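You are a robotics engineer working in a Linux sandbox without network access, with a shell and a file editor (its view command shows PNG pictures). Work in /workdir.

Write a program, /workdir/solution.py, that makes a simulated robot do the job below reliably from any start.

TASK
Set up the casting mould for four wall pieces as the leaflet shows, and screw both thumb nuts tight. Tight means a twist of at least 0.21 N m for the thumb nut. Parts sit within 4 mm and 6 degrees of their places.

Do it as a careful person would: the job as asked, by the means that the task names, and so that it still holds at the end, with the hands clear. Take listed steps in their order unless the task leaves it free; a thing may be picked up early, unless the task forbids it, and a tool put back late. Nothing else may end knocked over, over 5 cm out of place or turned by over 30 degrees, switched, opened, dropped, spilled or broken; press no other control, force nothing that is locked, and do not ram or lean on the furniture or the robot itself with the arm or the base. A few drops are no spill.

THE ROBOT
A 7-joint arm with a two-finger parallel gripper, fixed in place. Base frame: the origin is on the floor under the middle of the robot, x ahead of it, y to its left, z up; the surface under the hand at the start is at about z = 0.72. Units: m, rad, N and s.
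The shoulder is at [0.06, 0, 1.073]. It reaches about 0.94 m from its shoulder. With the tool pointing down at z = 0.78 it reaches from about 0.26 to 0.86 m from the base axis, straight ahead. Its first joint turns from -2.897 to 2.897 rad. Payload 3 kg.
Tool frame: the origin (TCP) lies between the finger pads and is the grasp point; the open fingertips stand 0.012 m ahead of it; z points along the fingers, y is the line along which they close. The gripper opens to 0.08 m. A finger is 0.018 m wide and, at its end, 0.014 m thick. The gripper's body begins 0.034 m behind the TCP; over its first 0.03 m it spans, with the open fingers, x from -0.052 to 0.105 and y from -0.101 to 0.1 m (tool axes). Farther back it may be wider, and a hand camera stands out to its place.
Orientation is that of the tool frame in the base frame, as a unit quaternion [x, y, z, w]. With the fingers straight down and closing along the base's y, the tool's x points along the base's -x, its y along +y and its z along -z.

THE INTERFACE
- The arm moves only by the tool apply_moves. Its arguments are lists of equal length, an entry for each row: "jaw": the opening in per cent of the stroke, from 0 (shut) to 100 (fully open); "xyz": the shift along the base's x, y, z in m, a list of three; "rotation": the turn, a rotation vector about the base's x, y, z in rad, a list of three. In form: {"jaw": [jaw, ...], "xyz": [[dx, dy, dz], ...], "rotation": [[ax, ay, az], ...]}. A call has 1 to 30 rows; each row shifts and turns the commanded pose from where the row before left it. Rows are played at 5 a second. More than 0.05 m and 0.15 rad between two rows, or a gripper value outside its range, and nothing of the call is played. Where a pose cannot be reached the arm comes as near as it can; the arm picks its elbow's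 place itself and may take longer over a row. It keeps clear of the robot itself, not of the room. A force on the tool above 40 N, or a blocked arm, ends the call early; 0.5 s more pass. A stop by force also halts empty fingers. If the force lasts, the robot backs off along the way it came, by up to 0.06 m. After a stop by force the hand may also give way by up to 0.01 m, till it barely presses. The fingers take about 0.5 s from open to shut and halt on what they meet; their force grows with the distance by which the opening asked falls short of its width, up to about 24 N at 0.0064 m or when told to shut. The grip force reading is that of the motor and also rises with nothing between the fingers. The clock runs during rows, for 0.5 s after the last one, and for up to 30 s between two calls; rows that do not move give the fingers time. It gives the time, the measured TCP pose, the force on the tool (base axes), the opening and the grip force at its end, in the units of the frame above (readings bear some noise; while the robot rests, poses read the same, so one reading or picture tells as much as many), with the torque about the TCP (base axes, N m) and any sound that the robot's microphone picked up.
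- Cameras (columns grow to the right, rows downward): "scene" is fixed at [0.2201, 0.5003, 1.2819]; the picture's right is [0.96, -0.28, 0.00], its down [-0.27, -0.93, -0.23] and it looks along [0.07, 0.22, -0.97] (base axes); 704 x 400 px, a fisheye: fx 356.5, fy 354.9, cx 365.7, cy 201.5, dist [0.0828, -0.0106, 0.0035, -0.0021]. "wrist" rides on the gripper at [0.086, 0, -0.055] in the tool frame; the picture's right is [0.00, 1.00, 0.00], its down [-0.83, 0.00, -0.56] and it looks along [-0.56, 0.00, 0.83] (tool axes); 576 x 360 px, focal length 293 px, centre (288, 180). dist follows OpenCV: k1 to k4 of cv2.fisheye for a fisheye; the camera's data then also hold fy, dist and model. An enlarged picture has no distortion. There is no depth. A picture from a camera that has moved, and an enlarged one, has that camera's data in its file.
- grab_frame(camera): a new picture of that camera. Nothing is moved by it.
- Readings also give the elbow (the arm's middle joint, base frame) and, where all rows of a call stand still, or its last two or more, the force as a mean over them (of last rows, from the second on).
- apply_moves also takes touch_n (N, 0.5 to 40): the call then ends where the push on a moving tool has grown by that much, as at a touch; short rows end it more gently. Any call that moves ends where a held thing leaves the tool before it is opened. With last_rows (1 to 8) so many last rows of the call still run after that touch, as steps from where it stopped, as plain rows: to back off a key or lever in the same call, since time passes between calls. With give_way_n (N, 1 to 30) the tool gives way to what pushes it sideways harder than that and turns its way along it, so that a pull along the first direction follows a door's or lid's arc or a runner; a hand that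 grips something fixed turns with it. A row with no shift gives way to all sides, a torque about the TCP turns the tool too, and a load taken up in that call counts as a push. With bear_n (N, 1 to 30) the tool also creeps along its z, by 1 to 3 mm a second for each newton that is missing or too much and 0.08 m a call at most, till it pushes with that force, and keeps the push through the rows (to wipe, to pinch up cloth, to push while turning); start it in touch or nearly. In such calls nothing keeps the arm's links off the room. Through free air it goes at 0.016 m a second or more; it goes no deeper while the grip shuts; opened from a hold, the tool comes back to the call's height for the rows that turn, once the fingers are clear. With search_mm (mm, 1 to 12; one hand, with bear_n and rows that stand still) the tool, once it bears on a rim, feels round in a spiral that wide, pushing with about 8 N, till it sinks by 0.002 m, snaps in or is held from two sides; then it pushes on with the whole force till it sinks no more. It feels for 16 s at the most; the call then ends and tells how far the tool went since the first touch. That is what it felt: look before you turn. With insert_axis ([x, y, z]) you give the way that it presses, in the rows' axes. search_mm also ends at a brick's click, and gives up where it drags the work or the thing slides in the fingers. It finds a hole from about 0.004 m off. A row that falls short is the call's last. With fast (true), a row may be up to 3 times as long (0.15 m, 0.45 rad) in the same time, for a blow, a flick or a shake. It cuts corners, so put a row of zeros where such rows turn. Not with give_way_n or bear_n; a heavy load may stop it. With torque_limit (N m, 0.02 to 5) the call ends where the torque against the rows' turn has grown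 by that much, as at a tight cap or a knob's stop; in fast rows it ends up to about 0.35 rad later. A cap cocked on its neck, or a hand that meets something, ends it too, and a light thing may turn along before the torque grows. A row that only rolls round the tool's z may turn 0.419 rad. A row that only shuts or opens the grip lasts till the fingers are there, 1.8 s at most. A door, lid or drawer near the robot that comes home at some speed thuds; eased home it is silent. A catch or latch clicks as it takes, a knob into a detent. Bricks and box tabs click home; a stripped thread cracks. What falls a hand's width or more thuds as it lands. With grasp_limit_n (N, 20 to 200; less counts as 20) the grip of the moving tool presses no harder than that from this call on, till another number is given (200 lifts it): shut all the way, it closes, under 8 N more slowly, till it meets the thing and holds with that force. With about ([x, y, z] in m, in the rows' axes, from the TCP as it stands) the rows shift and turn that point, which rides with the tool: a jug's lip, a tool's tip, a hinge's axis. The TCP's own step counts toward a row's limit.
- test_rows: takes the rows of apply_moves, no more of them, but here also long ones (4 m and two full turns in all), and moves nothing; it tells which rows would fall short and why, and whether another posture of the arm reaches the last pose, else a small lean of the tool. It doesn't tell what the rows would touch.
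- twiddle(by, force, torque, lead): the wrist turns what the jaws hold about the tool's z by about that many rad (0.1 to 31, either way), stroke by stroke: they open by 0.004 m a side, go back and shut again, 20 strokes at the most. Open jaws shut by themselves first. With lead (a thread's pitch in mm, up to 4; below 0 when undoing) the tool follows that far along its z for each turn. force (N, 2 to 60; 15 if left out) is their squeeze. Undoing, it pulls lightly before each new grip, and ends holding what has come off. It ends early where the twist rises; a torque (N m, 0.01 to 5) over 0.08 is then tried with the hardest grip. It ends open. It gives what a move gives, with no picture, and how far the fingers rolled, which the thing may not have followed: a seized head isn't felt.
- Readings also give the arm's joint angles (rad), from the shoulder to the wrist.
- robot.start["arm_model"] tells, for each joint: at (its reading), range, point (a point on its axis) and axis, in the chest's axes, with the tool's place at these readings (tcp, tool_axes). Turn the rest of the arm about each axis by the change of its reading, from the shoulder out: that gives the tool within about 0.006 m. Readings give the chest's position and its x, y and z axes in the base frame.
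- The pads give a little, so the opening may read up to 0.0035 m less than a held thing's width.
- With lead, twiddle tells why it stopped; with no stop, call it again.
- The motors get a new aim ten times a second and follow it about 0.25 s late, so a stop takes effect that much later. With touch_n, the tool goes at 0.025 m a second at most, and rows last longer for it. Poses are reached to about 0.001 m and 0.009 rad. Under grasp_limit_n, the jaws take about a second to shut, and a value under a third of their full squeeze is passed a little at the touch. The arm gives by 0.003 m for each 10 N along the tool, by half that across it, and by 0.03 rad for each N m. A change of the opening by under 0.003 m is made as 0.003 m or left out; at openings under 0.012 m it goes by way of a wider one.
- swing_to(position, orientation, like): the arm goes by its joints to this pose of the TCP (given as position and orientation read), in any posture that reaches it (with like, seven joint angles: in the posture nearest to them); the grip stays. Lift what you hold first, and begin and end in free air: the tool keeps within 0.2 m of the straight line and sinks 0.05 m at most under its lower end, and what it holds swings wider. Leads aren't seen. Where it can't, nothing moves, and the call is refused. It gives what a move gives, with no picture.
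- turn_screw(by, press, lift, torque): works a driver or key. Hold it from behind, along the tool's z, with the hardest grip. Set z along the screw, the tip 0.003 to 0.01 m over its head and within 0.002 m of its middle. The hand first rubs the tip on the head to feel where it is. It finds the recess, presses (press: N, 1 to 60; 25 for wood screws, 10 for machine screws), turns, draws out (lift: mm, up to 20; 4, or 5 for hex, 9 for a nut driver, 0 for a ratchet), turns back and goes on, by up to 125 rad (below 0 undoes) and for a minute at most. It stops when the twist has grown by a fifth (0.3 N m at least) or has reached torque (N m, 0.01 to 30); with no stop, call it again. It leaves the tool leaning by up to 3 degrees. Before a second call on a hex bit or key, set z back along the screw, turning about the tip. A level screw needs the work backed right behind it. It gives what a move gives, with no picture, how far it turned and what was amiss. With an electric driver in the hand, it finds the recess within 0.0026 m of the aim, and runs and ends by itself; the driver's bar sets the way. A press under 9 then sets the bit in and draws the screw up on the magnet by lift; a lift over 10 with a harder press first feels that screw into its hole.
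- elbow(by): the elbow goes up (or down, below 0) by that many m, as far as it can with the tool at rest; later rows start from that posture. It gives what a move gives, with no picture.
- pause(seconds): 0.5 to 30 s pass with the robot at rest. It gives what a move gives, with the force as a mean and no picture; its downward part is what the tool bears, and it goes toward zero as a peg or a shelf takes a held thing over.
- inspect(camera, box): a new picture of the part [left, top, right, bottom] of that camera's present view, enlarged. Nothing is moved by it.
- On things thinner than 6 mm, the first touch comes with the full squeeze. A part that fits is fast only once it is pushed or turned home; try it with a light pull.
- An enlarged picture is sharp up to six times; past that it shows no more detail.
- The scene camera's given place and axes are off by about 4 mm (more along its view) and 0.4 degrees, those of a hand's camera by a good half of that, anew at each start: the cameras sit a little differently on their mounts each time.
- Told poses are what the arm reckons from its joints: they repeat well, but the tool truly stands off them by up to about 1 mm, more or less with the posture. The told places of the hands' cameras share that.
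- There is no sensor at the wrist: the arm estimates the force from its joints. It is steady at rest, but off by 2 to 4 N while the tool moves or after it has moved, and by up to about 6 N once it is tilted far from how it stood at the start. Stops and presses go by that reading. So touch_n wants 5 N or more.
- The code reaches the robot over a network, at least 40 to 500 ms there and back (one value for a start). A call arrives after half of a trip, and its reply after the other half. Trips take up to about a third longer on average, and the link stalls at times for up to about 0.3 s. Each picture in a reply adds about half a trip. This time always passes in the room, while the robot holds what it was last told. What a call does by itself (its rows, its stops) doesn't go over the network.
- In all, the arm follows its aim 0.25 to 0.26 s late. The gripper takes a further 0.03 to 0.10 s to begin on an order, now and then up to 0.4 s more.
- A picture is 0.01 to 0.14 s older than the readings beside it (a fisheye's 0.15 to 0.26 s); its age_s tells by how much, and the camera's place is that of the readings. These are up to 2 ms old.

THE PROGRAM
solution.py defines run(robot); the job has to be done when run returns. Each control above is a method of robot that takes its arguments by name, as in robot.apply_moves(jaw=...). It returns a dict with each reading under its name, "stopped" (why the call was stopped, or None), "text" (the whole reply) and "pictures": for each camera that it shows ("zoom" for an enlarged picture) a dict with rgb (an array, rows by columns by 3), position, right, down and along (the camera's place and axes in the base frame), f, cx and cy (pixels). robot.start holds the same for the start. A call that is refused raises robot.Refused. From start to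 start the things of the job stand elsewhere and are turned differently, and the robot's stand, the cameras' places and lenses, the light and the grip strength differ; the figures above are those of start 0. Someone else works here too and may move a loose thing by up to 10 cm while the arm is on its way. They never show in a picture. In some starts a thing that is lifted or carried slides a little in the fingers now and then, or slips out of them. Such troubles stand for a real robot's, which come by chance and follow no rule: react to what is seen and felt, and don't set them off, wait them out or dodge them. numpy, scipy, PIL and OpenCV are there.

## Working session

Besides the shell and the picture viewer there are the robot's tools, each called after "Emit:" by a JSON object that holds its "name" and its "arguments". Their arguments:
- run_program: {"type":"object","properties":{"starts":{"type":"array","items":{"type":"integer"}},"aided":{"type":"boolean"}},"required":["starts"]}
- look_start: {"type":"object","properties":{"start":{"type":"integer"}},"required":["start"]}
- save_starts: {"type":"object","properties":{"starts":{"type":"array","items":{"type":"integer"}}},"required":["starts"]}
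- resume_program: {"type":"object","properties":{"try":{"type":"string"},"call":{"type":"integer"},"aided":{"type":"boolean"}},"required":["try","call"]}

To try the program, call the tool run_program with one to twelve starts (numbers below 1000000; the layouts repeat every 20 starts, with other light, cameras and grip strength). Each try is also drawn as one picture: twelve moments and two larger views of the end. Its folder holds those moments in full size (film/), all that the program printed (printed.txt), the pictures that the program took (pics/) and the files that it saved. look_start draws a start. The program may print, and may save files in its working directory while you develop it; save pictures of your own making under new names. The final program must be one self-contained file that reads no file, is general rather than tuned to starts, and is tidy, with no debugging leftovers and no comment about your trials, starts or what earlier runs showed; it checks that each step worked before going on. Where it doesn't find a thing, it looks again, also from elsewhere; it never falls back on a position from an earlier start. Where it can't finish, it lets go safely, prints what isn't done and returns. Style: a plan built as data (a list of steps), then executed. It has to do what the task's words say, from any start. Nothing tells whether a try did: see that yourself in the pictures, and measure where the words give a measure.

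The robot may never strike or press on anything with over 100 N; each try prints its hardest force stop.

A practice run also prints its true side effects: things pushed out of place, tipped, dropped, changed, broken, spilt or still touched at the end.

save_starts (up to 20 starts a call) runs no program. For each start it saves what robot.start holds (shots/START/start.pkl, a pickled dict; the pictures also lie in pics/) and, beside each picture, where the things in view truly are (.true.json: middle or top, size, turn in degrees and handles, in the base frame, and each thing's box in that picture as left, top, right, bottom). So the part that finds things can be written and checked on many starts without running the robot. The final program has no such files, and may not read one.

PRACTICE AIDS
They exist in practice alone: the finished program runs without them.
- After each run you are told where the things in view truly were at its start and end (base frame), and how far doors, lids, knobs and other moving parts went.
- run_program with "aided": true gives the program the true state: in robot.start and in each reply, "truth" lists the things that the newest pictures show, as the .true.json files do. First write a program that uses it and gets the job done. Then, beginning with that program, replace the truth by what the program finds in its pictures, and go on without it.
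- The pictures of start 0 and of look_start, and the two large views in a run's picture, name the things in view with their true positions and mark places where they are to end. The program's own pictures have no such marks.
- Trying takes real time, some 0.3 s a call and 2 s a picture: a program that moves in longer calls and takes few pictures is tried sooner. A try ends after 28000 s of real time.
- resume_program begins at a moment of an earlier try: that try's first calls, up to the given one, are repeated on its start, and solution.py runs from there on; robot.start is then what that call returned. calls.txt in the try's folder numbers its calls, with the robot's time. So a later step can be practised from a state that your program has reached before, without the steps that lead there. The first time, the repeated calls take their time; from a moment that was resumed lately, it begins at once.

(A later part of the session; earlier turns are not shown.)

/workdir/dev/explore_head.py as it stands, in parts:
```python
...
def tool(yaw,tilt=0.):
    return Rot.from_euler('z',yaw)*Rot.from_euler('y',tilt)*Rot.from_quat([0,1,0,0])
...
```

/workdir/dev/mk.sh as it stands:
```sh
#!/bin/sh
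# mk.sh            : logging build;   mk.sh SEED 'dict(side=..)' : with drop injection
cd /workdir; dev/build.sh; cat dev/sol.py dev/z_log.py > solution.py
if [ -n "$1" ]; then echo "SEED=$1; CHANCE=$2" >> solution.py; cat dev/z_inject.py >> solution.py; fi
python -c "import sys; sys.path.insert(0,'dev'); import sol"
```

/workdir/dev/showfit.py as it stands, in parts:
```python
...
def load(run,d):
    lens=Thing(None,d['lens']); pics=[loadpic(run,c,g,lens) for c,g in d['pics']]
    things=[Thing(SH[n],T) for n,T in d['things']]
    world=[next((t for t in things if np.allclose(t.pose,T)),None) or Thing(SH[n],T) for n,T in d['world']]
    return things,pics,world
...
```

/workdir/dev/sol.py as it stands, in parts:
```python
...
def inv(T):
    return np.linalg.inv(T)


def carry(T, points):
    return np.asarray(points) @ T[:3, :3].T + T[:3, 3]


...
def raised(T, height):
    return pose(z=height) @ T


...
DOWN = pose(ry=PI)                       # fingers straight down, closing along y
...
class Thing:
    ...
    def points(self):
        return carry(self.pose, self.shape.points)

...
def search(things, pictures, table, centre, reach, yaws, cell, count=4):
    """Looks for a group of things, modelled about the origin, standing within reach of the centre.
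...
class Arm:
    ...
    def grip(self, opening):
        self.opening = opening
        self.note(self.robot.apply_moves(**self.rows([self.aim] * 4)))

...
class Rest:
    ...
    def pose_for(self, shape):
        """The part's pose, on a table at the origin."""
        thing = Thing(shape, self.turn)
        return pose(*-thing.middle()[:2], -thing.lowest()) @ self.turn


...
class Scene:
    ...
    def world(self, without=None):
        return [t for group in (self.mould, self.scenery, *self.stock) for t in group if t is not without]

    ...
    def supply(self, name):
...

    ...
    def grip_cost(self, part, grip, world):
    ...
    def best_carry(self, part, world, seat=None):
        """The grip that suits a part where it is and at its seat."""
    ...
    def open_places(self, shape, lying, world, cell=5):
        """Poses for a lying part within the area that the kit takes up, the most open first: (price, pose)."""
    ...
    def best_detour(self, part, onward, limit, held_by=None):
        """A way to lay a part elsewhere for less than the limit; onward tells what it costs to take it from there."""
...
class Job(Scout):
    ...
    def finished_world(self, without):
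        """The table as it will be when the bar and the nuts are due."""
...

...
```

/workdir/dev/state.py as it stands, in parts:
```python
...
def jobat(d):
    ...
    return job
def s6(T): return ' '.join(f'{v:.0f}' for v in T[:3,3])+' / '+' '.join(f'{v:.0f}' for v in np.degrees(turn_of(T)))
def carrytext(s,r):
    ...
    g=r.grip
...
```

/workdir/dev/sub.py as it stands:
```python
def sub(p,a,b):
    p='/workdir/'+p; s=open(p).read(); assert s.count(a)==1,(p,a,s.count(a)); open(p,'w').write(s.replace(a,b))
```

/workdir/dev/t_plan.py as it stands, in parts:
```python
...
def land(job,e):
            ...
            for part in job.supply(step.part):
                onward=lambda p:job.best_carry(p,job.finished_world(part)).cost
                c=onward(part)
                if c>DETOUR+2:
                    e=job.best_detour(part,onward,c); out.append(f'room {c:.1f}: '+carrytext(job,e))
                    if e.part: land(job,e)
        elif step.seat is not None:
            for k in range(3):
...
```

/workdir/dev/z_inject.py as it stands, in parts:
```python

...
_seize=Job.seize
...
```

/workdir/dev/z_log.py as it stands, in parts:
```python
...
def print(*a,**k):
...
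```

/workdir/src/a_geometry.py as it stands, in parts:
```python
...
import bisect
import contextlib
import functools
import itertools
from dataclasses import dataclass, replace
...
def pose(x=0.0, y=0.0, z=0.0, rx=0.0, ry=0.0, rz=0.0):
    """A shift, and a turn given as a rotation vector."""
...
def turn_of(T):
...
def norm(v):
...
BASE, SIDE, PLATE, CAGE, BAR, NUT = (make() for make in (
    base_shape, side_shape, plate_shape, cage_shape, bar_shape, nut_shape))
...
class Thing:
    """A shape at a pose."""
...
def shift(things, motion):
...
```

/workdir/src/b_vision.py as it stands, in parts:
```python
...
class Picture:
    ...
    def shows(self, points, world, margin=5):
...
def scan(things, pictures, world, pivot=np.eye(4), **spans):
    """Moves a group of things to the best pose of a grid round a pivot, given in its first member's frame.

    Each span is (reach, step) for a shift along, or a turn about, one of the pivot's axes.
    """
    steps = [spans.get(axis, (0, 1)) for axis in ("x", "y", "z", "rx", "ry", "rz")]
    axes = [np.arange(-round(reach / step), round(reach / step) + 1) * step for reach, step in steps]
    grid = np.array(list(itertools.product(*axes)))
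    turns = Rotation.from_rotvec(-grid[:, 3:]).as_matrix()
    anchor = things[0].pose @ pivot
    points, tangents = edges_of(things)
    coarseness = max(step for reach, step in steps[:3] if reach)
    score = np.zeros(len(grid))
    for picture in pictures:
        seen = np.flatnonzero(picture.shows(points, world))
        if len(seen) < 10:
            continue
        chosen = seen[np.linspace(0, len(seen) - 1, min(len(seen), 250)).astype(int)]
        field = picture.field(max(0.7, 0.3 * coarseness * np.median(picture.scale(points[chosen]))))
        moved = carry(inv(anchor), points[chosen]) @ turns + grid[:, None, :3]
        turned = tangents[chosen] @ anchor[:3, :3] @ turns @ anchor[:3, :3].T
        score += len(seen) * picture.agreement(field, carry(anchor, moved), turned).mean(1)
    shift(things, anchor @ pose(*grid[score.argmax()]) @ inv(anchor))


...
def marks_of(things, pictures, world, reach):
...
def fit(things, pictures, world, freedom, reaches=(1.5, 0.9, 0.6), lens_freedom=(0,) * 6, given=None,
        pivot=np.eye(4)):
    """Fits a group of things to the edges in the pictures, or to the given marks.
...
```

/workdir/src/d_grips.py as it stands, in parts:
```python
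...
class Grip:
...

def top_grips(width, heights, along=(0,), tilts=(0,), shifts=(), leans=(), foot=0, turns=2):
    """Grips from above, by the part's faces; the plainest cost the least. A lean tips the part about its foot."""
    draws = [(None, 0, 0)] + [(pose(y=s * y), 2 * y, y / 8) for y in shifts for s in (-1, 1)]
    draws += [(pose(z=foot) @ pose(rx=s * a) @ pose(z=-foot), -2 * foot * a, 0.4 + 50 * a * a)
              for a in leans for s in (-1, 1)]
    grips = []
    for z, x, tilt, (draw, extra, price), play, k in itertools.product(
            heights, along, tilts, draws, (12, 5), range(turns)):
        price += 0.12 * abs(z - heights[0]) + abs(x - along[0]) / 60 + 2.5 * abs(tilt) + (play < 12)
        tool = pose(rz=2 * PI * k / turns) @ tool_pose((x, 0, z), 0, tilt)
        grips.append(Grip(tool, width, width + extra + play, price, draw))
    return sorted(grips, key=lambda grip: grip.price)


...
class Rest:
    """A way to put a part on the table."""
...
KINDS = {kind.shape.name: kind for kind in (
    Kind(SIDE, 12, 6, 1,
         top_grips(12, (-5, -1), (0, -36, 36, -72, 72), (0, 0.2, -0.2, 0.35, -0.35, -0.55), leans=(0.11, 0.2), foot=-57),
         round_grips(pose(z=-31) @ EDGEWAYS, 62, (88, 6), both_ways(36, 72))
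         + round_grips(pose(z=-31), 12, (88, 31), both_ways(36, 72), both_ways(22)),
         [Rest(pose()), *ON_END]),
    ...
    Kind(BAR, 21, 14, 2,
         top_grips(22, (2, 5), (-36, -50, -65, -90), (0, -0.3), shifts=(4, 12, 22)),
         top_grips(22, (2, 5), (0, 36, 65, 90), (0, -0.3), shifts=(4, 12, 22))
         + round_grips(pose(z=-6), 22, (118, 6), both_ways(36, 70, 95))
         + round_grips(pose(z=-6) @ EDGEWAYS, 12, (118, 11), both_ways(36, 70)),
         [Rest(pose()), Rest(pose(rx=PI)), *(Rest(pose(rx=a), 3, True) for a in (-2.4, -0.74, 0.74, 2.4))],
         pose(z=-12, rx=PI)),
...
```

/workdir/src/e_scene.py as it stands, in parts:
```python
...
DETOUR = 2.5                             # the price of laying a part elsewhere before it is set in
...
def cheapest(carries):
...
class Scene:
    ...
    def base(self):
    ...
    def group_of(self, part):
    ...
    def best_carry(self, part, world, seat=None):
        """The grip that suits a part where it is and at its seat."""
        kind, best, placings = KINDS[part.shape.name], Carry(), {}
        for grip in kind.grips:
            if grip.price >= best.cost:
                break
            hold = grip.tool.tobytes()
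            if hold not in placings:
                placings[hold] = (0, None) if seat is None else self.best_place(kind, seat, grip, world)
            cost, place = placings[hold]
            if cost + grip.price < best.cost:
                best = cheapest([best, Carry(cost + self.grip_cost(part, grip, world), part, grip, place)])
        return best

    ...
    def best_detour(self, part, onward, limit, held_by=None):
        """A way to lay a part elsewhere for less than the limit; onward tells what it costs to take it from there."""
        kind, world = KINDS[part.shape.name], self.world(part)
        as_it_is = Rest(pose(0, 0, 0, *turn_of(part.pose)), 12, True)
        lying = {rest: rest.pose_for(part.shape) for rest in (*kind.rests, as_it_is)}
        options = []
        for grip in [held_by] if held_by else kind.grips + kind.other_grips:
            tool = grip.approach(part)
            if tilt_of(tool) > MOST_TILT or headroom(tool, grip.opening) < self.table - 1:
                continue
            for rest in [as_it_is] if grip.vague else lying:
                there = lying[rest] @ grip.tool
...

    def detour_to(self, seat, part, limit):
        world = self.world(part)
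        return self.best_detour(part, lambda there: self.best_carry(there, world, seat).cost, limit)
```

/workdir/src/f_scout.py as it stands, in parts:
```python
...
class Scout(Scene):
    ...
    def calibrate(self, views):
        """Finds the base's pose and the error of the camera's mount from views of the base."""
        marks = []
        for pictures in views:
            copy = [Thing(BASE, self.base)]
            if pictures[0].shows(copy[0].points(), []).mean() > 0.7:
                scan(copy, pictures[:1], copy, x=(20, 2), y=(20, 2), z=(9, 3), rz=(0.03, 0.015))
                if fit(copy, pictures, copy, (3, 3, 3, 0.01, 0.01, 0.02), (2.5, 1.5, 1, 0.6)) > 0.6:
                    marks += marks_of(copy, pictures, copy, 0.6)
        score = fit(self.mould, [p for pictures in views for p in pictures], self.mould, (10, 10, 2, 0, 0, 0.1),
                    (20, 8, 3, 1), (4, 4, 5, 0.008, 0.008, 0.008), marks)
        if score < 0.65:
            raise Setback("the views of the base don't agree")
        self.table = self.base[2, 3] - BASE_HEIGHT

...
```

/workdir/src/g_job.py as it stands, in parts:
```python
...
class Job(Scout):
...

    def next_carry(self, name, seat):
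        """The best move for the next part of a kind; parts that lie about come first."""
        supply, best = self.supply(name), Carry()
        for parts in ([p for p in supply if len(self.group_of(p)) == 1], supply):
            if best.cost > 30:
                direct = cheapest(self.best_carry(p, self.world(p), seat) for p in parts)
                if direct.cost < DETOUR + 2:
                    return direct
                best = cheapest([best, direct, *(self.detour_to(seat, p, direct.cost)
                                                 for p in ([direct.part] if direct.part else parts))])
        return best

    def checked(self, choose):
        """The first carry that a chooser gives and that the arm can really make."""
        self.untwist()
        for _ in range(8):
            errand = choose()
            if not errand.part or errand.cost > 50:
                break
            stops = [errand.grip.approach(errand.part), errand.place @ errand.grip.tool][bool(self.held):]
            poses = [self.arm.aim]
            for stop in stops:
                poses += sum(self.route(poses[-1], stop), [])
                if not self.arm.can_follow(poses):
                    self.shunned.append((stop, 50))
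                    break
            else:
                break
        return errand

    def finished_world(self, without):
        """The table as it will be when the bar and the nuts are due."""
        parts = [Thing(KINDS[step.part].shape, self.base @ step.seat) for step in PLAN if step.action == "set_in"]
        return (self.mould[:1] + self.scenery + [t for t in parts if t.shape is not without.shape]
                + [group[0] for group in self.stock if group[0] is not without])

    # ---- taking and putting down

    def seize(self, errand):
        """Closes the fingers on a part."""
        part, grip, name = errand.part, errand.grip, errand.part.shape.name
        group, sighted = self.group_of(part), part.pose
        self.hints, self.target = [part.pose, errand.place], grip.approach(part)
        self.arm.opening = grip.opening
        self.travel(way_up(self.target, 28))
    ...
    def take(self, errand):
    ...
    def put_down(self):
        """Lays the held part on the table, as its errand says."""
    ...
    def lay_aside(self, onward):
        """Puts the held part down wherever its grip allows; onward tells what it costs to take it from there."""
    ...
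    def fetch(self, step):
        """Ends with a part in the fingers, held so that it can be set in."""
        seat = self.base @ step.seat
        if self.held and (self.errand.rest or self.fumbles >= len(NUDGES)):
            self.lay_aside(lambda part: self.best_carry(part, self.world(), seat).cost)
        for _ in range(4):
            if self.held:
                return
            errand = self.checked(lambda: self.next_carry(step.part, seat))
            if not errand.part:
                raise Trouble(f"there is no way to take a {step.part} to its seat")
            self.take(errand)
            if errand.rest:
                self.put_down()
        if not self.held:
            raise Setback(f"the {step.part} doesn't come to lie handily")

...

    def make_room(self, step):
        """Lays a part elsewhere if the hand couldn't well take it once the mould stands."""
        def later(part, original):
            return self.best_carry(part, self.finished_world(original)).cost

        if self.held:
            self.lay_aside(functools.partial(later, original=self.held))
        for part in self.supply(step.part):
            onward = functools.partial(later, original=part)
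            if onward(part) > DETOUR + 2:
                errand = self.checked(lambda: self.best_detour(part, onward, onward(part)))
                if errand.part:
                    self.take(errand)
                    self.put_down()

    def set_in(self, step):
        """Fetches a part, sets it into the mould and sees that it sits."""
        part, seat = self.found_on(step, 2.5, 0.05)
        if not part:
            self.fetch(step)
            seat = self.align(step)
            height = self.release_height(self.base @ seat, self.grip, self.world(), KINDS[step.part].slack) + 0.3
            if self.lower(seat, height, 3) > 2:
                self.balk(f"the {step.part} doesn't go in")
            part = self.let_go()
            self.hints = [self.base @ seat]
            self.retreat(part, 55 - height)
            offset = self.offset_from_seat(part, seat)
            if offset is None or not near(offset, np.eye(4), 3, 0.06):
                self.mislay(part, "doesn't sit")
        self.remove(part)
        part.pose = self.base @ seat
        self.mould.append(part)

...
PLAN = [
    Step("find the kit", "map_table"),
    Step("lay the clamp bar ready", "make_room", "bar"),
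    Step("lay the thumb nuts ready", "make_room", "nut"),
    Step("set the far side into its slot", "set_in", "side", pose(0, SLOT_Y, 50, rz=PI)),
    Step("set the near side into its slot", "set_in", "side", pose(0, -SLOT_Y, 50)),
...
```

```bash
cd /workdir/dev; grep 'best_grip bar\|free_spot' ../runs/016_start7/log.txt | cut -c1-120 | awk 'NR<4||NR%4==0' | head -12; cat > /tmp/t7.py <<'EOF'
import sys; sys.path.insert(0,'/workdir/dev')
from state import *
S=pickle.load(open('states.pkl','rb')); job=jobat(S[7]); part=job.supply('bar')[0]
for g in job.stock: print(g[0].shape.name,s6(inv(job.base)@g[0].pose))
print('base',s6(job.base),'leaflet',s6(inv(job.base)@job.scenery[0].pose))
_bs=job.best_spot
def bs(part,grip,rest,drop,onward):
    r=_bs(part,grip,rest,drop,onward); P=job.open_places(part.shape,raised(rest.pose_for(part.shape),drop),job.world(part))
    print(s6(grip.tool@DOWN),f'{job.grip_cost(part,grip,job.world(part)):.1f}',s6(rest.turn),drop,r[0],r[1] is not None and s6(inv(job.base)@r[1]),len(P),P and round(P[0][0],1)); return r
job.best_spot=bs
def onward(p):
    c=job.best_carry(p,job.finished_world(part)).cost; print('   on',s6(inv(job.base)@p.pose),round(c,1)); return c
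print(carrytext(job,job.best_detour(part,onward,np.inf)))
im=np.full((600,900,3),255,np.uint8)
for t in job.world():
    for p in carry(inv(job.base),t.points()): cv2.circle(im,(int(450+p[0]*0.8),int(300-p[1]*0.8)),0,(0,0,0))
for p in carry(inv(job.base),job.clutter): cv2.circle(im,(int(450+p[0]*0.8),int(300-p[1]*0.8)),1,(0,0,255))
cv2.imwrite('/tmp/s.png',im)
EOF
python /tmp/t7.py
```

```text
[43]   best_grip bar inf  (3.2s)
[43]   best_grip bar 6.15 -65.0 0.0 5.0 / -26.9 0.0 178.0 draw 22 open 78 (3.5s)
[43]   best_grip bar inf  (4.6s)
[43]   best_grip bar inf  (4.3s)
[269]   best_grip bar 6.17 -65.0 0.0 5.0 / -26.9 0.0 178.0 draw 22 open 78 (4.6s)
plate holder -229 -143 -20 / 0 0 -173
cage holder 245 -104 -20 / -0 -0 163
side holder -306 19 -20 / 0 -0 -90
bar 84 103 -8 / -0 -0 174
nut 63 -138 -4 / -0 -0 105
nut 167 40 -4 / -0 -0 91
base 519 40 741 / 0 0 -90 leaflet -5 164 -20 / 0 -0 -1
-65 0 5 / -27 0 178 5.7 0 0 0 / 0 0 0 0 inf False 26 1.4
   on 97 97 -8 / -0 -0 180 inf
   on -283 -63 -8 / 0 -0 0 0.0
-105 0 4 / 69 -0 -166 6.2 0 0 0 / 0 0 0 0 10.389206697183367 -283 -63 -8 / 0 -0 0 26 1.4
-65 0 5 / -27 0 178 5.7 0 0 0 / -42 0 0 33.79511210764047 inf False 26 1.5
-65 0 5 / -27 0 178 5.7 0 0 0 / 42 0 0 33.79511210764046 3.5304679540586026 -83 93 30 / 42 -0 0 26 1.5
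-105 0 4 / 69 -0 -166 6.2 0 0 0 / -42 0 0 47.52709725257238 3.8773902264220648 77 93 44 / 0 65 -168 26 1.5
-105 0 4 / 69 -0 -166 6.2 0 0 0 / 42 0 0 47.52709725257237 4.849765530762971 97 101 44 / -0 65 168 26 1.5
bar 16.8 grip -65 0 5 / -27 0 178 w 22 o 78 tilt 0.30 draw DETOUR -83 93 30 / 42 -0 0 topples
```

View /tmp/s.png

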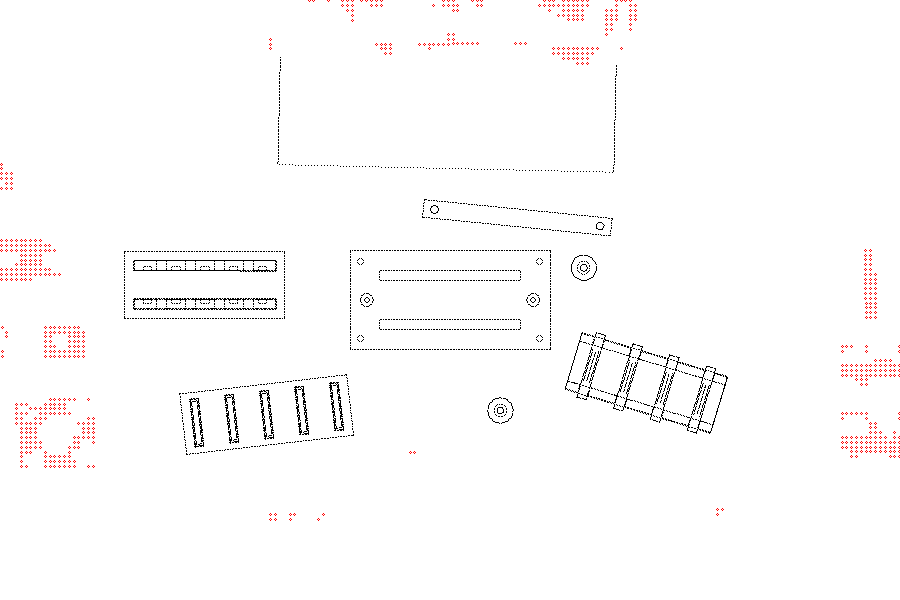

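```bash
cd /workdir/dev; python - <<'EOF'
from sub import sub
sub('src/e_scene.py','''    def detour_to(self, seat, part, limit):
        world = self.world(part)
        return self.best_detour(part, lambda there: self.best_carry(there, world, seat).cost, limit)
''','''    def best_move(self, parts, seat=None):
        """The best next move for one of some parts that is to get to a seat."""
        direct = cheapest(self.best_carry(part, self.world(part), seat) for part in parts)
        if direct.cost < DETOUR + 2:
            return direct
        return cheapest([direct, *(self.best_detour(part, self.onward(part, seat), direct.cost)
                                   for part in ([direct.part] if direct.part else parts))])

    def onward(self, part, seat=None):
        """A function that tells what it would cost to take the part to its seat from another place."""
        return lambda there: self.best_carry(there, self.world(part), seat).cost
''')
s=open('/workdir/src/g_job.py').read()
a=s.index('    def next_carry('); b=s.index('    def checked(')
s=s[:a]+'''    def next_carry(self, name, seat):
        """The best move for the next part of a kind; parts that lie about come first."""
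        supply = self.supply(name)
        loose = [part for part in supply if len(self.group_of(part)) == 1]
        best = self.best_move(loose, seat)
        return best if best.cost < 30 or loose == supply else self.best_move(supply, seat)

'''+s[b:]
a=s.index('    def finished_world('); b=s.index('    # ---- taking and putting down')
s=s[:a]+'''    def future(self, name):
        """The table as it will be when the bar or the nuts are due."""
        scene = copy.copy(self)
        scene.stock = [group[:1] for group in self.stock]
        scene.mould = self.mould[:1] + [Thing(KINDS[step.part].shape, self.base @ step.seat)
                                        for step in PLAN if step.action == "set_in" and step.part != name]
        return scene

'''+s[b:]
a=s.index('    def make_room('); b=s.index('    def set_in(')
s=s[:a]+'''    def make_room(self, step):
        """Lays a part elsewhere if that is easier now than when the mould stands."""
        if self.held:
            self.lay_aside(self.future(step.part).onward(self.held))
        for part in self.supply(step.part):
            future = self.future(step.part)
            later = future.best_move([part]).cost
            errand = self.checked(lambda: self.best_detour(part, future.onward(part), later))
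            if errand.part:
                self.take(errand)
                self.put_down()

'''+s[b:]
s=s.replace("self.lay_aside(lambda part: self.best_carry(part, self.world(), seat).cost)","self.lay_aside(self.onward(self.held, seat))")
open('/workdir/src/g_job.py','w').write(s)
sub('src/a_geometry.py','import contextlib\n','import contextlib\nimport copy\n')
sub('src/f_scout.py','''            copy = [Thing(BASE, self.base)]
            if pictures[0].shows(copy[0].points(), []).mean() > 0.7:
                scan(copy, pictures[:1], copy, x=(20, 2), y=(20, 2), z=(9, 3), rz=(0.03, 0.015))
                if fit(copy, pictures, copy, (3, 3, 3, 0.01, 0.01, 0.02), (2.5, 1.5, 1, 0.6)) > 0.6:
                    marks += marks_of(copy, pictures, copy, 0.6)
''','''            base = [Thing(BASE, self.base)]
            if pictures[0].shows(base[0].points(), []).mean() > 0.7:
                scan(base, pictures[:1], base, x=(20, 2), y=(20, 2), z=(9, 3), rz=(0.03, 0.015))
                if fit(base, pictures, base, (3, 3, 3, 0.01, 0.01, 0.02), (2.5, 1.5, 1, 0.6)) > 0.6:
                    marks += marks_of(base, pictures, base, 0.6)
''')
sub('src/b_vision.py','''    shift(things, anchor @ pose(*grid[score.argmax()]) @ inv(anchor))
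''','''    score *= 1 - 0.04 * (norm(grid[:, :3]) / norm(grid[0, :3])) ** 2       # in doubt, they stay where they are
    shift(things, anchor @ pose(*grid[score.argmax()]) @ inv(anchor))
''')
sub('src/d_grips.py','''def top_grips(width, heights, along=(0,), tilts=(0,), shifts=(), leans=(), foot=0, turns=2):''','''def top_grips(width, heights, along=(0,), tilts=(0,), shifts=(), leans=(), foot=0, turns=2, extra_price=0):''')
sub('src/d_grips.py','''        grips.append(Grip(tool, width, width + extra + play, price, draw))
    return sorted(grips, key=lambda grip: grip.price)
''','''        grips.append(Grip(tool, width, width + extra + play, price + extra_price, draw))
    return grips
''')
sub('src/e_scene.py','''        for grip in kind.grips:
            if grip.price >= best.cost:''','''        for grip in sorted(kind.grips, key=lambda grip: grip.price):
            if grip.price >= best.cost:''')
sub('src/d_grips.py','''         top_grips(22, (2, 5), (-36, -50, -65, -90), (0, -0.3), shifts=(4, 12, 22)),
''','''         top_grips(22, (2, 5), (-36, -50, -65, -90), (0, -0.3), shifts=(4, 12, 22))
         + top_grips(22, (2, 5), (0, 36, 65, 90), (0, -0.3), shifts=(4, 12, 22), extra_price=7),   # no hole in view
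''')
sub('src/d_grips.py','Rest(pose(rx=a), 3, True) for a in (-2.4','Rest(pose(rx=a), 12, True) for a in (-2.4')
sub('src/e_scene.py','Rest(pose(0, 0, 0, *turn_of(part.pose)), 12, True)','Rest(pose(0, 0, 0, *turn_of(part.pose)), 18, True)')
sub('dev/t_plan.py','''                onward=lambda p:job.best_carry(p,job.finished_world(part)).cost
                c=onward(part)
                if c>DETOUR+2:
                    e=job.best_detour(part,onward,c); out.append(f'room {c:.1f}: '+carrytext(job,e))
                    if e.part: land(job,e)
''','''                f=job.future(step.part); c=f.best_move([part]).cost; e=job.best_detour(part,f.onward(part),c)
                if e.part: out.append(f'room {c:.1f}: '+carrytext(job,e)); land(job,e)
''')
EOF
./build.sh; (python t_plan.py 1 3 4 7 10 > /tmp/p0.txt 2>&1 &  python t_plan.py 11 12 15 16 0 > /tmp/p1.txt 2>&1; wait); cat /tmp/p0.txt /tmp/p1.txt
```

```text
1 | 20s | 0.4 0.2 1.7 1.7 1.7 1.8 1.8 0.2 0.3 0.5 1.5 0.0 0.0 0.0 | screw the right thumb : nut 5.0 grip -4 0 1 / 47 -0 -174 w 31 o 43 tilt 0.52 DETOUR -105 -193 -4 / 0 0 -0
3 | 21s | 0.4 0.2 1.7 1.7 1.7 1.8 1.8 0.2 0.2 0.2 0.2 0.7 0.1 0.0 | screw the right thumb : nut 3.6 grip 2 -1 2 / 20 -5 149 w 31 o 43 tilt 0.26 DETOUR 217 -18 -4 / 0 -0 -30
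4 | 18s | 2.3 5.4 1.7 1.7 1.7 1.8 2.4 0.2 0.2 0.2 0.2 2.4 0.0 1.0 | set the near side into: side 5.4 grip -36 0 -5 / 0 -11 0 w 12 o 47 tilt 0.28 draw
7 | 20s | 0.2 0.2 1.7 1.7 1.7 1.8 1.8 0.2 0.2 0.2 0.2 0.0 0.1 0.5 | lay the clamp bar on t: bar 10.0 grip -65 0 5 / -27 0 178 w 22 o 78 tilt 0.30 draw DETOUR -263 -63 -8 / 0 -0 0
10 | 22s | 0.9 2.4 1.7 1.7 1.7 1.8 1.8 0.2 0.2 0.3 0.8 0.1 0.6 0.0 | screw the right thumb : nut 3.9 grip 0 0 0 / 3 -11 30 w 31 o 43 tilt 0.20 DETOUR 205 -123 -4 / 0 0 90
11 | 22s | 0.6 1.6 1.8 1.8 1.8 1.8 1.9 0.2 0.2 0.2 1.5 0.1 0.1 0.0 | screw the right thumb : nut 5.1 grip -2 -1 2 / 20 5 -149 w 31 o 43 tilt 0.26 DETOUR 115 -145 -4 / 0 0 -90
12 | 33s | 0.2 0.2 1.7 1.8 1.8 1.8 2.0 0.2 0.2 0.2 0.5 0.5 0.0 0.0 | room inf: bar 6.1 grip 65 0 5 / 0 -0 0 w 22 o 34 tilt 0.00 DETOUR 72 -140 -8 / 0 -0 -150
15 | 19s | 1.0 0.2 1.8 1.8 1.8 1.8 2.3 0.2 0.2 0.2 0.2 0.0 0.0 0.0 | room 4.0: nut 2.8 grip 0 0 -2 / 0 -0 30 w 31 o 43 tilt 0.00 DETOUR -74 -153 -4 / -0 -0 150
16 | 22s | 1.5 0.4 1.8 1.8 1.8 1.8 1.8 0.2 0.2 0.2 0.2 0.1 0.6 0.0 | screw the right thumb : nut 4.1 grip 1 2 2 / -8 14 60 w 31 o 43 tilt 0.26 DETOUR 123 -152 -4 / -0 -0 90
0 | 15s | 1.0 1.4 1.7 1.7 1.7 1.8 2.1 0.2 0.2 0.2 0.2 1.4 0.3 0.4
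```

```bash
cd /workdir/dev; python - <<'EOF'
from sub import sub
sub('src/g_job.py','''            later = future.best_move([part]).cost
            errand = self.checked(lambda: self.best_detour(part, future.onward(part), later))
''','''            later = future.best_move([part])
            limit = later.cost + 1.5 * bool(later.rest)
            errand = self.checked(lambda: self.best_detour(part, future.onward(part), limit))
''')
EOF
cat > summ.py <<'EOF'
import sys,glob,re,numpy as np,collections
S=collections.defaultdict(list); stats='-s' in sys.argv
for pre in [a for a in sys.argv[1:] if a!='-s']:
  for run in sorted(glob.glob(f'/workdir/runs/{pre}*')):
    L=open(run+'/log.txt').read().split('\n'); step='';notes=[];part=''
    for l in L:
        w=l.split()
        if len(w)<3: continue
        if w[1]=='STEP': step=' '.join(w[2:]); part=next((p for p in('side','plate','cage','bar','nut') if p in step),'')
        if w[1]=='fit' and w[2] not in('discover','find_leaflet'):
            m=re.search(r'fit (\w+) ([a-z ]+) \d+ ([\d.]+) at .* d (.*)',l); S[f'{m[1]} {m[2]}'].append(float(m[3]))
        if w[1]=='offset_from_seat' and w[2]!='None':
            v=[float(x) for x in w[2:9] if x!='/']; S[f'dz {part}'].append(v[2]); S[f'dxy {part}'].append(np.hypot(*v[:2])); S[f'tilt {part}'].append(np.hypot(*v[3:5]))
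        if w[1]=='lower': S[f'short {part}'].append(float(w[5]))
        if w[1] in('INJECT','CRASH','REFUSED','swing_to'): notes.append(l[:60])
        if w[1]=='!!' and 'is set up' not in l: notes.append(w[0]+' '+(l.split(': ',1)[1][:70] if 'Stopped' not in l else l[:100]))
        if w[1]=='recognise': notes.append(f'{w[0]} rec{w[4]} {w[6]}')
        if w[1]=='test_rows' and 'fall short' in l: notes.append(l[:110])
        if w[1]=='checked' and 'DETOUR' in l: notes.append(f'{w[0]} detour {w[2]} {w[3]}'+(' vague' if 'vague' in l else '')+(' topples' if 'topples' in l else ''))
    print(run.split('/')[-1],re.sub(r'\.\d+','',L[-2][:60]),' ; '.join(notes))
if stats:
  for k in sorted(S): v=np.array(S[k]); print(f'{k}: n{len(v)} {v.min():.2f} {np.median(v):.2f} {v.max():.2f}',end=' | ')
EOF
./mk.sh
```

```text
(no output)
```

Emit:
{"name": "run_program", "arguments": {"starts": [7,13,16,18]}}

```text
start 7: the program ran to its end; ended at 1656 s after 875 calls; force stops 0; side effects: none; picture: runs/020_start7/film.png
truly, at the start (base frame, m): mould side middle [0.515, 0.346, 0.756], turned -90.0 degrees; mould side middle [0.563, 0.346, 0.756], turned 90.0 degrees; mould plate middle [0.367, 0.356, 0.75], turned -83.0 degrees; mould plate middle [0.372, 0.313, 0.75], turned -83.0 degrees; mould plate middle [0.377, 0.269, 0.75], turned -83.0 degrees; mould plate middle [0.382, 0.225, 0.75], turned -83.0 degrees; mould plate middle [0.387, 0.181, 0.75], turned -83.0 degrees; wire cage middle [0.437, -0.136, 0.758], turned -107.0 degrees; wire cage middle [0.423, -0.182, 0.758], turned -107.0 degrees; wire cage middle [0.409, -0.228, 0.758], turned -107.0 degrees; wire cage middle [0.395, -0.274, 0.758], turned -107.0 degrees; clamp bar middle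 [0.623, -0.044, 0.726], turned -96.0 degrees; thumb nut middle [0.56, -0.127, 0.728], turned -9.0 degrees; thumb nut middle [0.382, -0.023, 0.728], turned -148.0 degrees; plate holder middle [0.377, 0.269, 0.727], turned -83.0 degrees; side holder middle [0.539, 0.346, 0.727], turned -90.0 degrees
truly, at the end (base frame, m): 
truly, parts that move: window handle turns from 0 (shut) to 90 (open) degrees: 0 at the start, 0 to 0 on the way, 0 at the end
[339] screw the left thumb nut tight: the nut doesn't sit tight on the bar
[365] screw the left thumb nut tight: the nut is not where it was
[428] screw the right thumb nut tight: the nut has to be looked at again
[456] screw the right thumb nut tight: the nut has to be looked at again
[485] screw the right thumb nut tight: the nut has to be looked at again
[514] screw the right thumb nut tight: the nut has to be looked at again
[543] screw the right thumb nut tight: the nut has to be looked at again
[573] screw the right thumb nut tight: the nut has to be looked at again
[603] screw the right thumb nut tight: the nut has to be looked at again
[632] screw the right thumb nut tight: the nut has to be looked at again
[661] screw the right thumb nut tight: the nut has to be looked at again
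[690] screw the right thumb nut tight: the nut has to be looked at again
[720] screw the right thumb nut tight: the nut has to be looked at again
[755] screw the right thumb nut tight: the nut has to be looked at again
[786] screw the right thumb nut tight: the nut has to be looked at again
[815] screw the right thumb nut tight: the nut has to be looked at again
[844] screw the right thumb nut tight: the nut has to be looked at again
[873] screw the right thumb nut tight: the nut has to be looked at again
[875] Stopped, as 16 goes have failed. Not done: screw the right thumb nut tight; take the hand away.

start 13: the program ran to its end; ended at 918 s after 390 calls; force stops 0; side effects: none; picture: runs/020_start13/film.png
truly, at the start (base frame, m): mould side middle [0.545, 0.254, 0.756], turned -107.0 degrees; mould side middle [0.591, 0.24, 0.756], turned 73.0 degrees; mould plate middle [0.425, 0.323, 0.75], turned -88.0 degrees; mould plate middle [0.427, 0.279, 0.75], turned -88.0 degrees; mould plate middle [0.429, 0.235, 0.75], turned -88.0 degrees; mould plate middle [0.431, 0.191, 0.75], turned -88.0 degrees; mould plate middle [0.433, 0.148, 0.75], turned -88.0 degrees; wire cage middle [0.423, -0.299, 0.758], turned -75.0 degrees; wire cage middle [0.435, -0.345, 0.758], turned -75.0 degrees; wire cage middle [0.448, -0.391, 0.758], turned -75.0 degrees; wire cage middle [0.46, -0.438, 0.758], turned -75.0 degrees; clamp bar middle [0.35, -0.067, 0.726], turned 120.0 degrees; thumb nut middle [0.342, -0.232, 0.728], turned -25.0 degrees; thumb nut middle [0.642, -0.245, 0.728], turned -78.0 degrees; leaflet middle [0.769, 0.015, 0.853], turned -88.0 degrees; side holder middle [0.568, 0.247, 0.727], turned -107.0 degrees
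truly, at the end (base frame, m): mould side middle [0.489, -0.06, 0.759], turned -90.0 degrees; mould side middle [0.551, -0.06, 0.759], turned 90.0 degrees; mould plate middle [0.52, -0.132, 0.765], turned -90.0 degrees; mould plate middle [0.52, 0.012, 0.765], turned -90.0 degrees; mould plate middle [0.521, -0.096, 0.765], turned -90.0 degrees; mould plate middle [0.52, -0.024, 0.765], turned -90.0 degrees; mould plate middle [0.521, -0.06, 0.765], turned -90.0 degrees; wire cage middle [0.521, -0.006, 0.774], turned -90.0 degrees; wire cage middle [0.521, -0.042, 0.774], turned -90.0 degrees; wire cage middle [0.521, -0.078, 0.774], turned -90.0 degrees; wire cage middle [0.521, -0.114, 0.774], turned -90.0 degrees; clamp bar middle [0.52, -0.061, 0.81], turned -90.0 degrees; thumb nut middle [0.52, 0.044, 0.824], turned 77.0 degrees; thumb nut middle [0.52, -0.164, 0.824], turned -143.0 degrees; leaflet middle [0.769, 0.015, 0.853], turned -88.0 degrees; plate holder middle [0.429, 0.235, 0.727], turned -88.0 degrees
[290] lay the clamp bar on the studs: the bar doesn't go in
[320] screw the left thumb nut tight: the nut has slipped out
[390] The mould is set up and both thumb nuts are tight.

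start 16: the program ran to its end; ended at 1051 s after 402 calls; force stops 0; side effects: none; picture: runs/020_start16/film.png
truly, at the start (base frame, m): mould side middle [0.15, 0.745, 0.756], turned -40.0 degrees; mould side middle [0.181, 0.782, 0.756], turned 140.0 degrees; mould plate middle [-0.014, 0.609, 0.75], turned -37.0 degrees; mould plate middle [0.021, 0.583, 0.75], turned -37.0 degrees; mould plate middle [0.056, 0.556, 0.75], turned -37.0 degrees; mould plate middle [0.091, 0.53, 0.75], turned -37.0 degrees; mould plate middle [0.127, 0.504, 0.75], turned -37.0 degrees; wire cage middle [0.572, 0.419, 0.758], turned -48.0 degrees; wire cage middle [0.604, 0.383, 0.758], turned -48.0 degrees; wire cage middle [0.636, 0.347, 0.758], turned -48.0 degrees; wire cage middle [0.668, 0.311, 0.758], turned -48.0 degrees; clamp bar middle [0.303, 0.365, 0.726], turned -53.0 degrees; thumb nut middle [0.449, 0.129, 0.728], turned 75.0 degrees; thumb nut middle [0.5, 0.525, 0.728], turned -45.0 degrees; plate holder middle [0.056, 0.556, 0.727], turned -37.0 degrees; leaflet middle [0.569, 0.672, 0.853], turned -46.0 degrees
truly, at the end (base frame, m): mould side middle [0.318, 0.515, 0.759], turned -45.0 degrees; mould side middle [0.362, 0.559, 0.759], turned 135.0 degrees; mould plate middle [0.391, 0.486, 0.765], turned 135.0 degrees; mould plate middle [0.289, 0.588, 0.765], turned -45.0 degrees; mould plate middle [0.365, 0.512, 0.765], turned -45.0 degrees; mould plate middle [0.314, 0.563, 0.765], turned -45.0 degrees; mould plate middle [0.34, 0.538, 0.765], turned -45.0 degrees; wire cage middle [0.378, 0.499, 0.774], turned -45.0 degrees; wire cage middle [0.352, 0.524, 0.774], turned -45.0 degrees; wire cage middle [0.327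, 0.55, 0.774], turned -45.0 degrees; wire cage middle [0.302, 0.576, 0.774], turned -45.0 degrees; clamp bar middle [0.34, 0.537, 0.81], turned -45.0 degrees; thumb nut middle [0.413, 0.464, 0.824], turned -17.0 degrees; thumb nut middle [0.266, 0.611, 0.824], turned -167.0 degrees; leaflet middle [0.569, 0.672, 0.853], turned -46.0 degrees; plate holder middle [0.056, 0.556, 0.727], turned -37.0 degrees
[341] screw the left thumb nut tight: the nut is not held straight
[402] The mould is set up and both thumb nuts are tight.

start 18: the program ran to its end; ended at 876 s after 482 calls; force stops 0; side effects: none; picture: runs/020_start18/film.png
truly, at the start (base frame, m): mould side middle [0.197, 0.605, 0.756], turned -38.0 degrees; mould side middle [0.227, 0.643, 0.756], turned 142.0 degrees; mould plate middle [-0.034, 0.57, 0.75], turned -39.0 degrees; mould plate middle [0.0, 0.542, 0.75], turned -39.0 degrees; mould plate middle [0.034, 0.514, 0.75], turned -39.0 degrees; mould plate middle [0.068, 0.486, 0.75], turned -39.0 degrees; mould plate middle [0.102, 0.458, 0.75], turned -39.0 degrees; wire cage middle [0.519, 0.291, 0.758], turned -42.0 degrees; wire cage middle [0.555, 0.259, 0.758], turned -42.0 degrees; wire cage middle [0.59, 0.227, 0.758], turned -42.0 degrees; wire cage middle [0.626, 0.195, 0.758], turned -42.0 degrees; clamp bar middle [0.248, 0.321, 0.726], turned -52.0 degrees; thumb nut middle [0.431, 0.25, 0.728], turned -140.0 degrees; thumb nut middle [0.713, 0.153, 0.728], turned 162.0 degrees; plate holder middle [0.034, 0.514, 0.727], turned -39.0 degrees; side holder middle [0.212, 0.624, 0.727], turned -38.0 degrees
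truly, at the end (base frame, m): mould side middle [0.352, 0.409, 0.759], turned -45.0 degrees; mould side middle [0.397, 0.454, 0.759], turned 135.0 degrees; mould plate middle [-0.034, 0.57, 0.75], turned -39.0 degrees; mould plate middle [0.0, 0.542, 0.75], turned -39.0 degrees; mould plate middle [0.119, 0.568, 0.745], turned -135.0 degrees; mould plate middle [0.375, 0.432, 0.765], turned -45.0 degrees; mould plate middle [0.35, 0.455, 0.762], turned -135.0 degrees; wire cage middle [0.519, 0.291, 0.758], turned -42.0 degrees; wire cage middle [0.555, 0.259, 0.758], turned -42.0 degrees; wire cage middle [0.59, 0.227, 0.758], turned -42.0 degrees; wire cage middle [0.626, 0.195, 0.758], turned -42.0 degrees; clamp bar middle [0.248, 0.321, 0.726], turned -52.0 degrees; thumb nut middle [0.431, 0.25, 0.728], turned -140.0 degrees; thumb nut middle [0.713, 0.153, 0.728], turned 162.0 degrees; plate holder middle [0.034, 0.514, 0.727], turned -39.0 degrees; side holder middle [0.212, 0.624, 0.727], turned -38.0 degrees
[88] set the near side into its slot: the side doesn't go in
[99] set the near side into its slot: the side doesn't go in
[126] set plate 1 into its grooves: the plate has slipped out
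[179] set plate 2 into its grooves: the plate doesn't go in
[191] set plate 2 into its grooves: the plate doesn't go in
[203] set plate 2 into its grooves: the plate doesn't go in
[212] set plate 2 into its grooves: the plate doesn't go in
[220] set plate 2 into its grooves: the plate doesn't go in
[233] set plate 2 into its grooves: the plate doesn't go in
[259] set plate 2 into its grooves: the plate doesn't go in
[271] set plate 2 into its grooves: the plate doesn't go in
[285] set plate 2 into its grooves: the plate doesn't go in
[295] set plate 2 into its grooves: the plate doesn't go in
[305] set plate 2 into its grooves: the mould doesn't look as it should
[317] set plate 2 into its grooves: the plate doesn't go in
[337] set plate 2 into its grooves: the plate has slipped out
[375] set plate 2 into its grooves: the plate has to be looked at again
[402] set plate 2 into its grooves: the plate has to be looked at again
[471] set plate 2 into its grooves: the plate doesn't go in
[482] Stopped, as 16 goes have failed. Not done: set plate 2 into its grooves; set plate 3 into its grooves; set plate 4 into its grooves; set plate 5 into its grooves; hang cage 1 in its notches; hang cage 2 in its notches; hang cage 3 in its notches; hang cage 4 in its notches; lay the clamp bar on the studs; screw the left thumb nut tight; screw the right thumb nut tight; take the hand away.
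```

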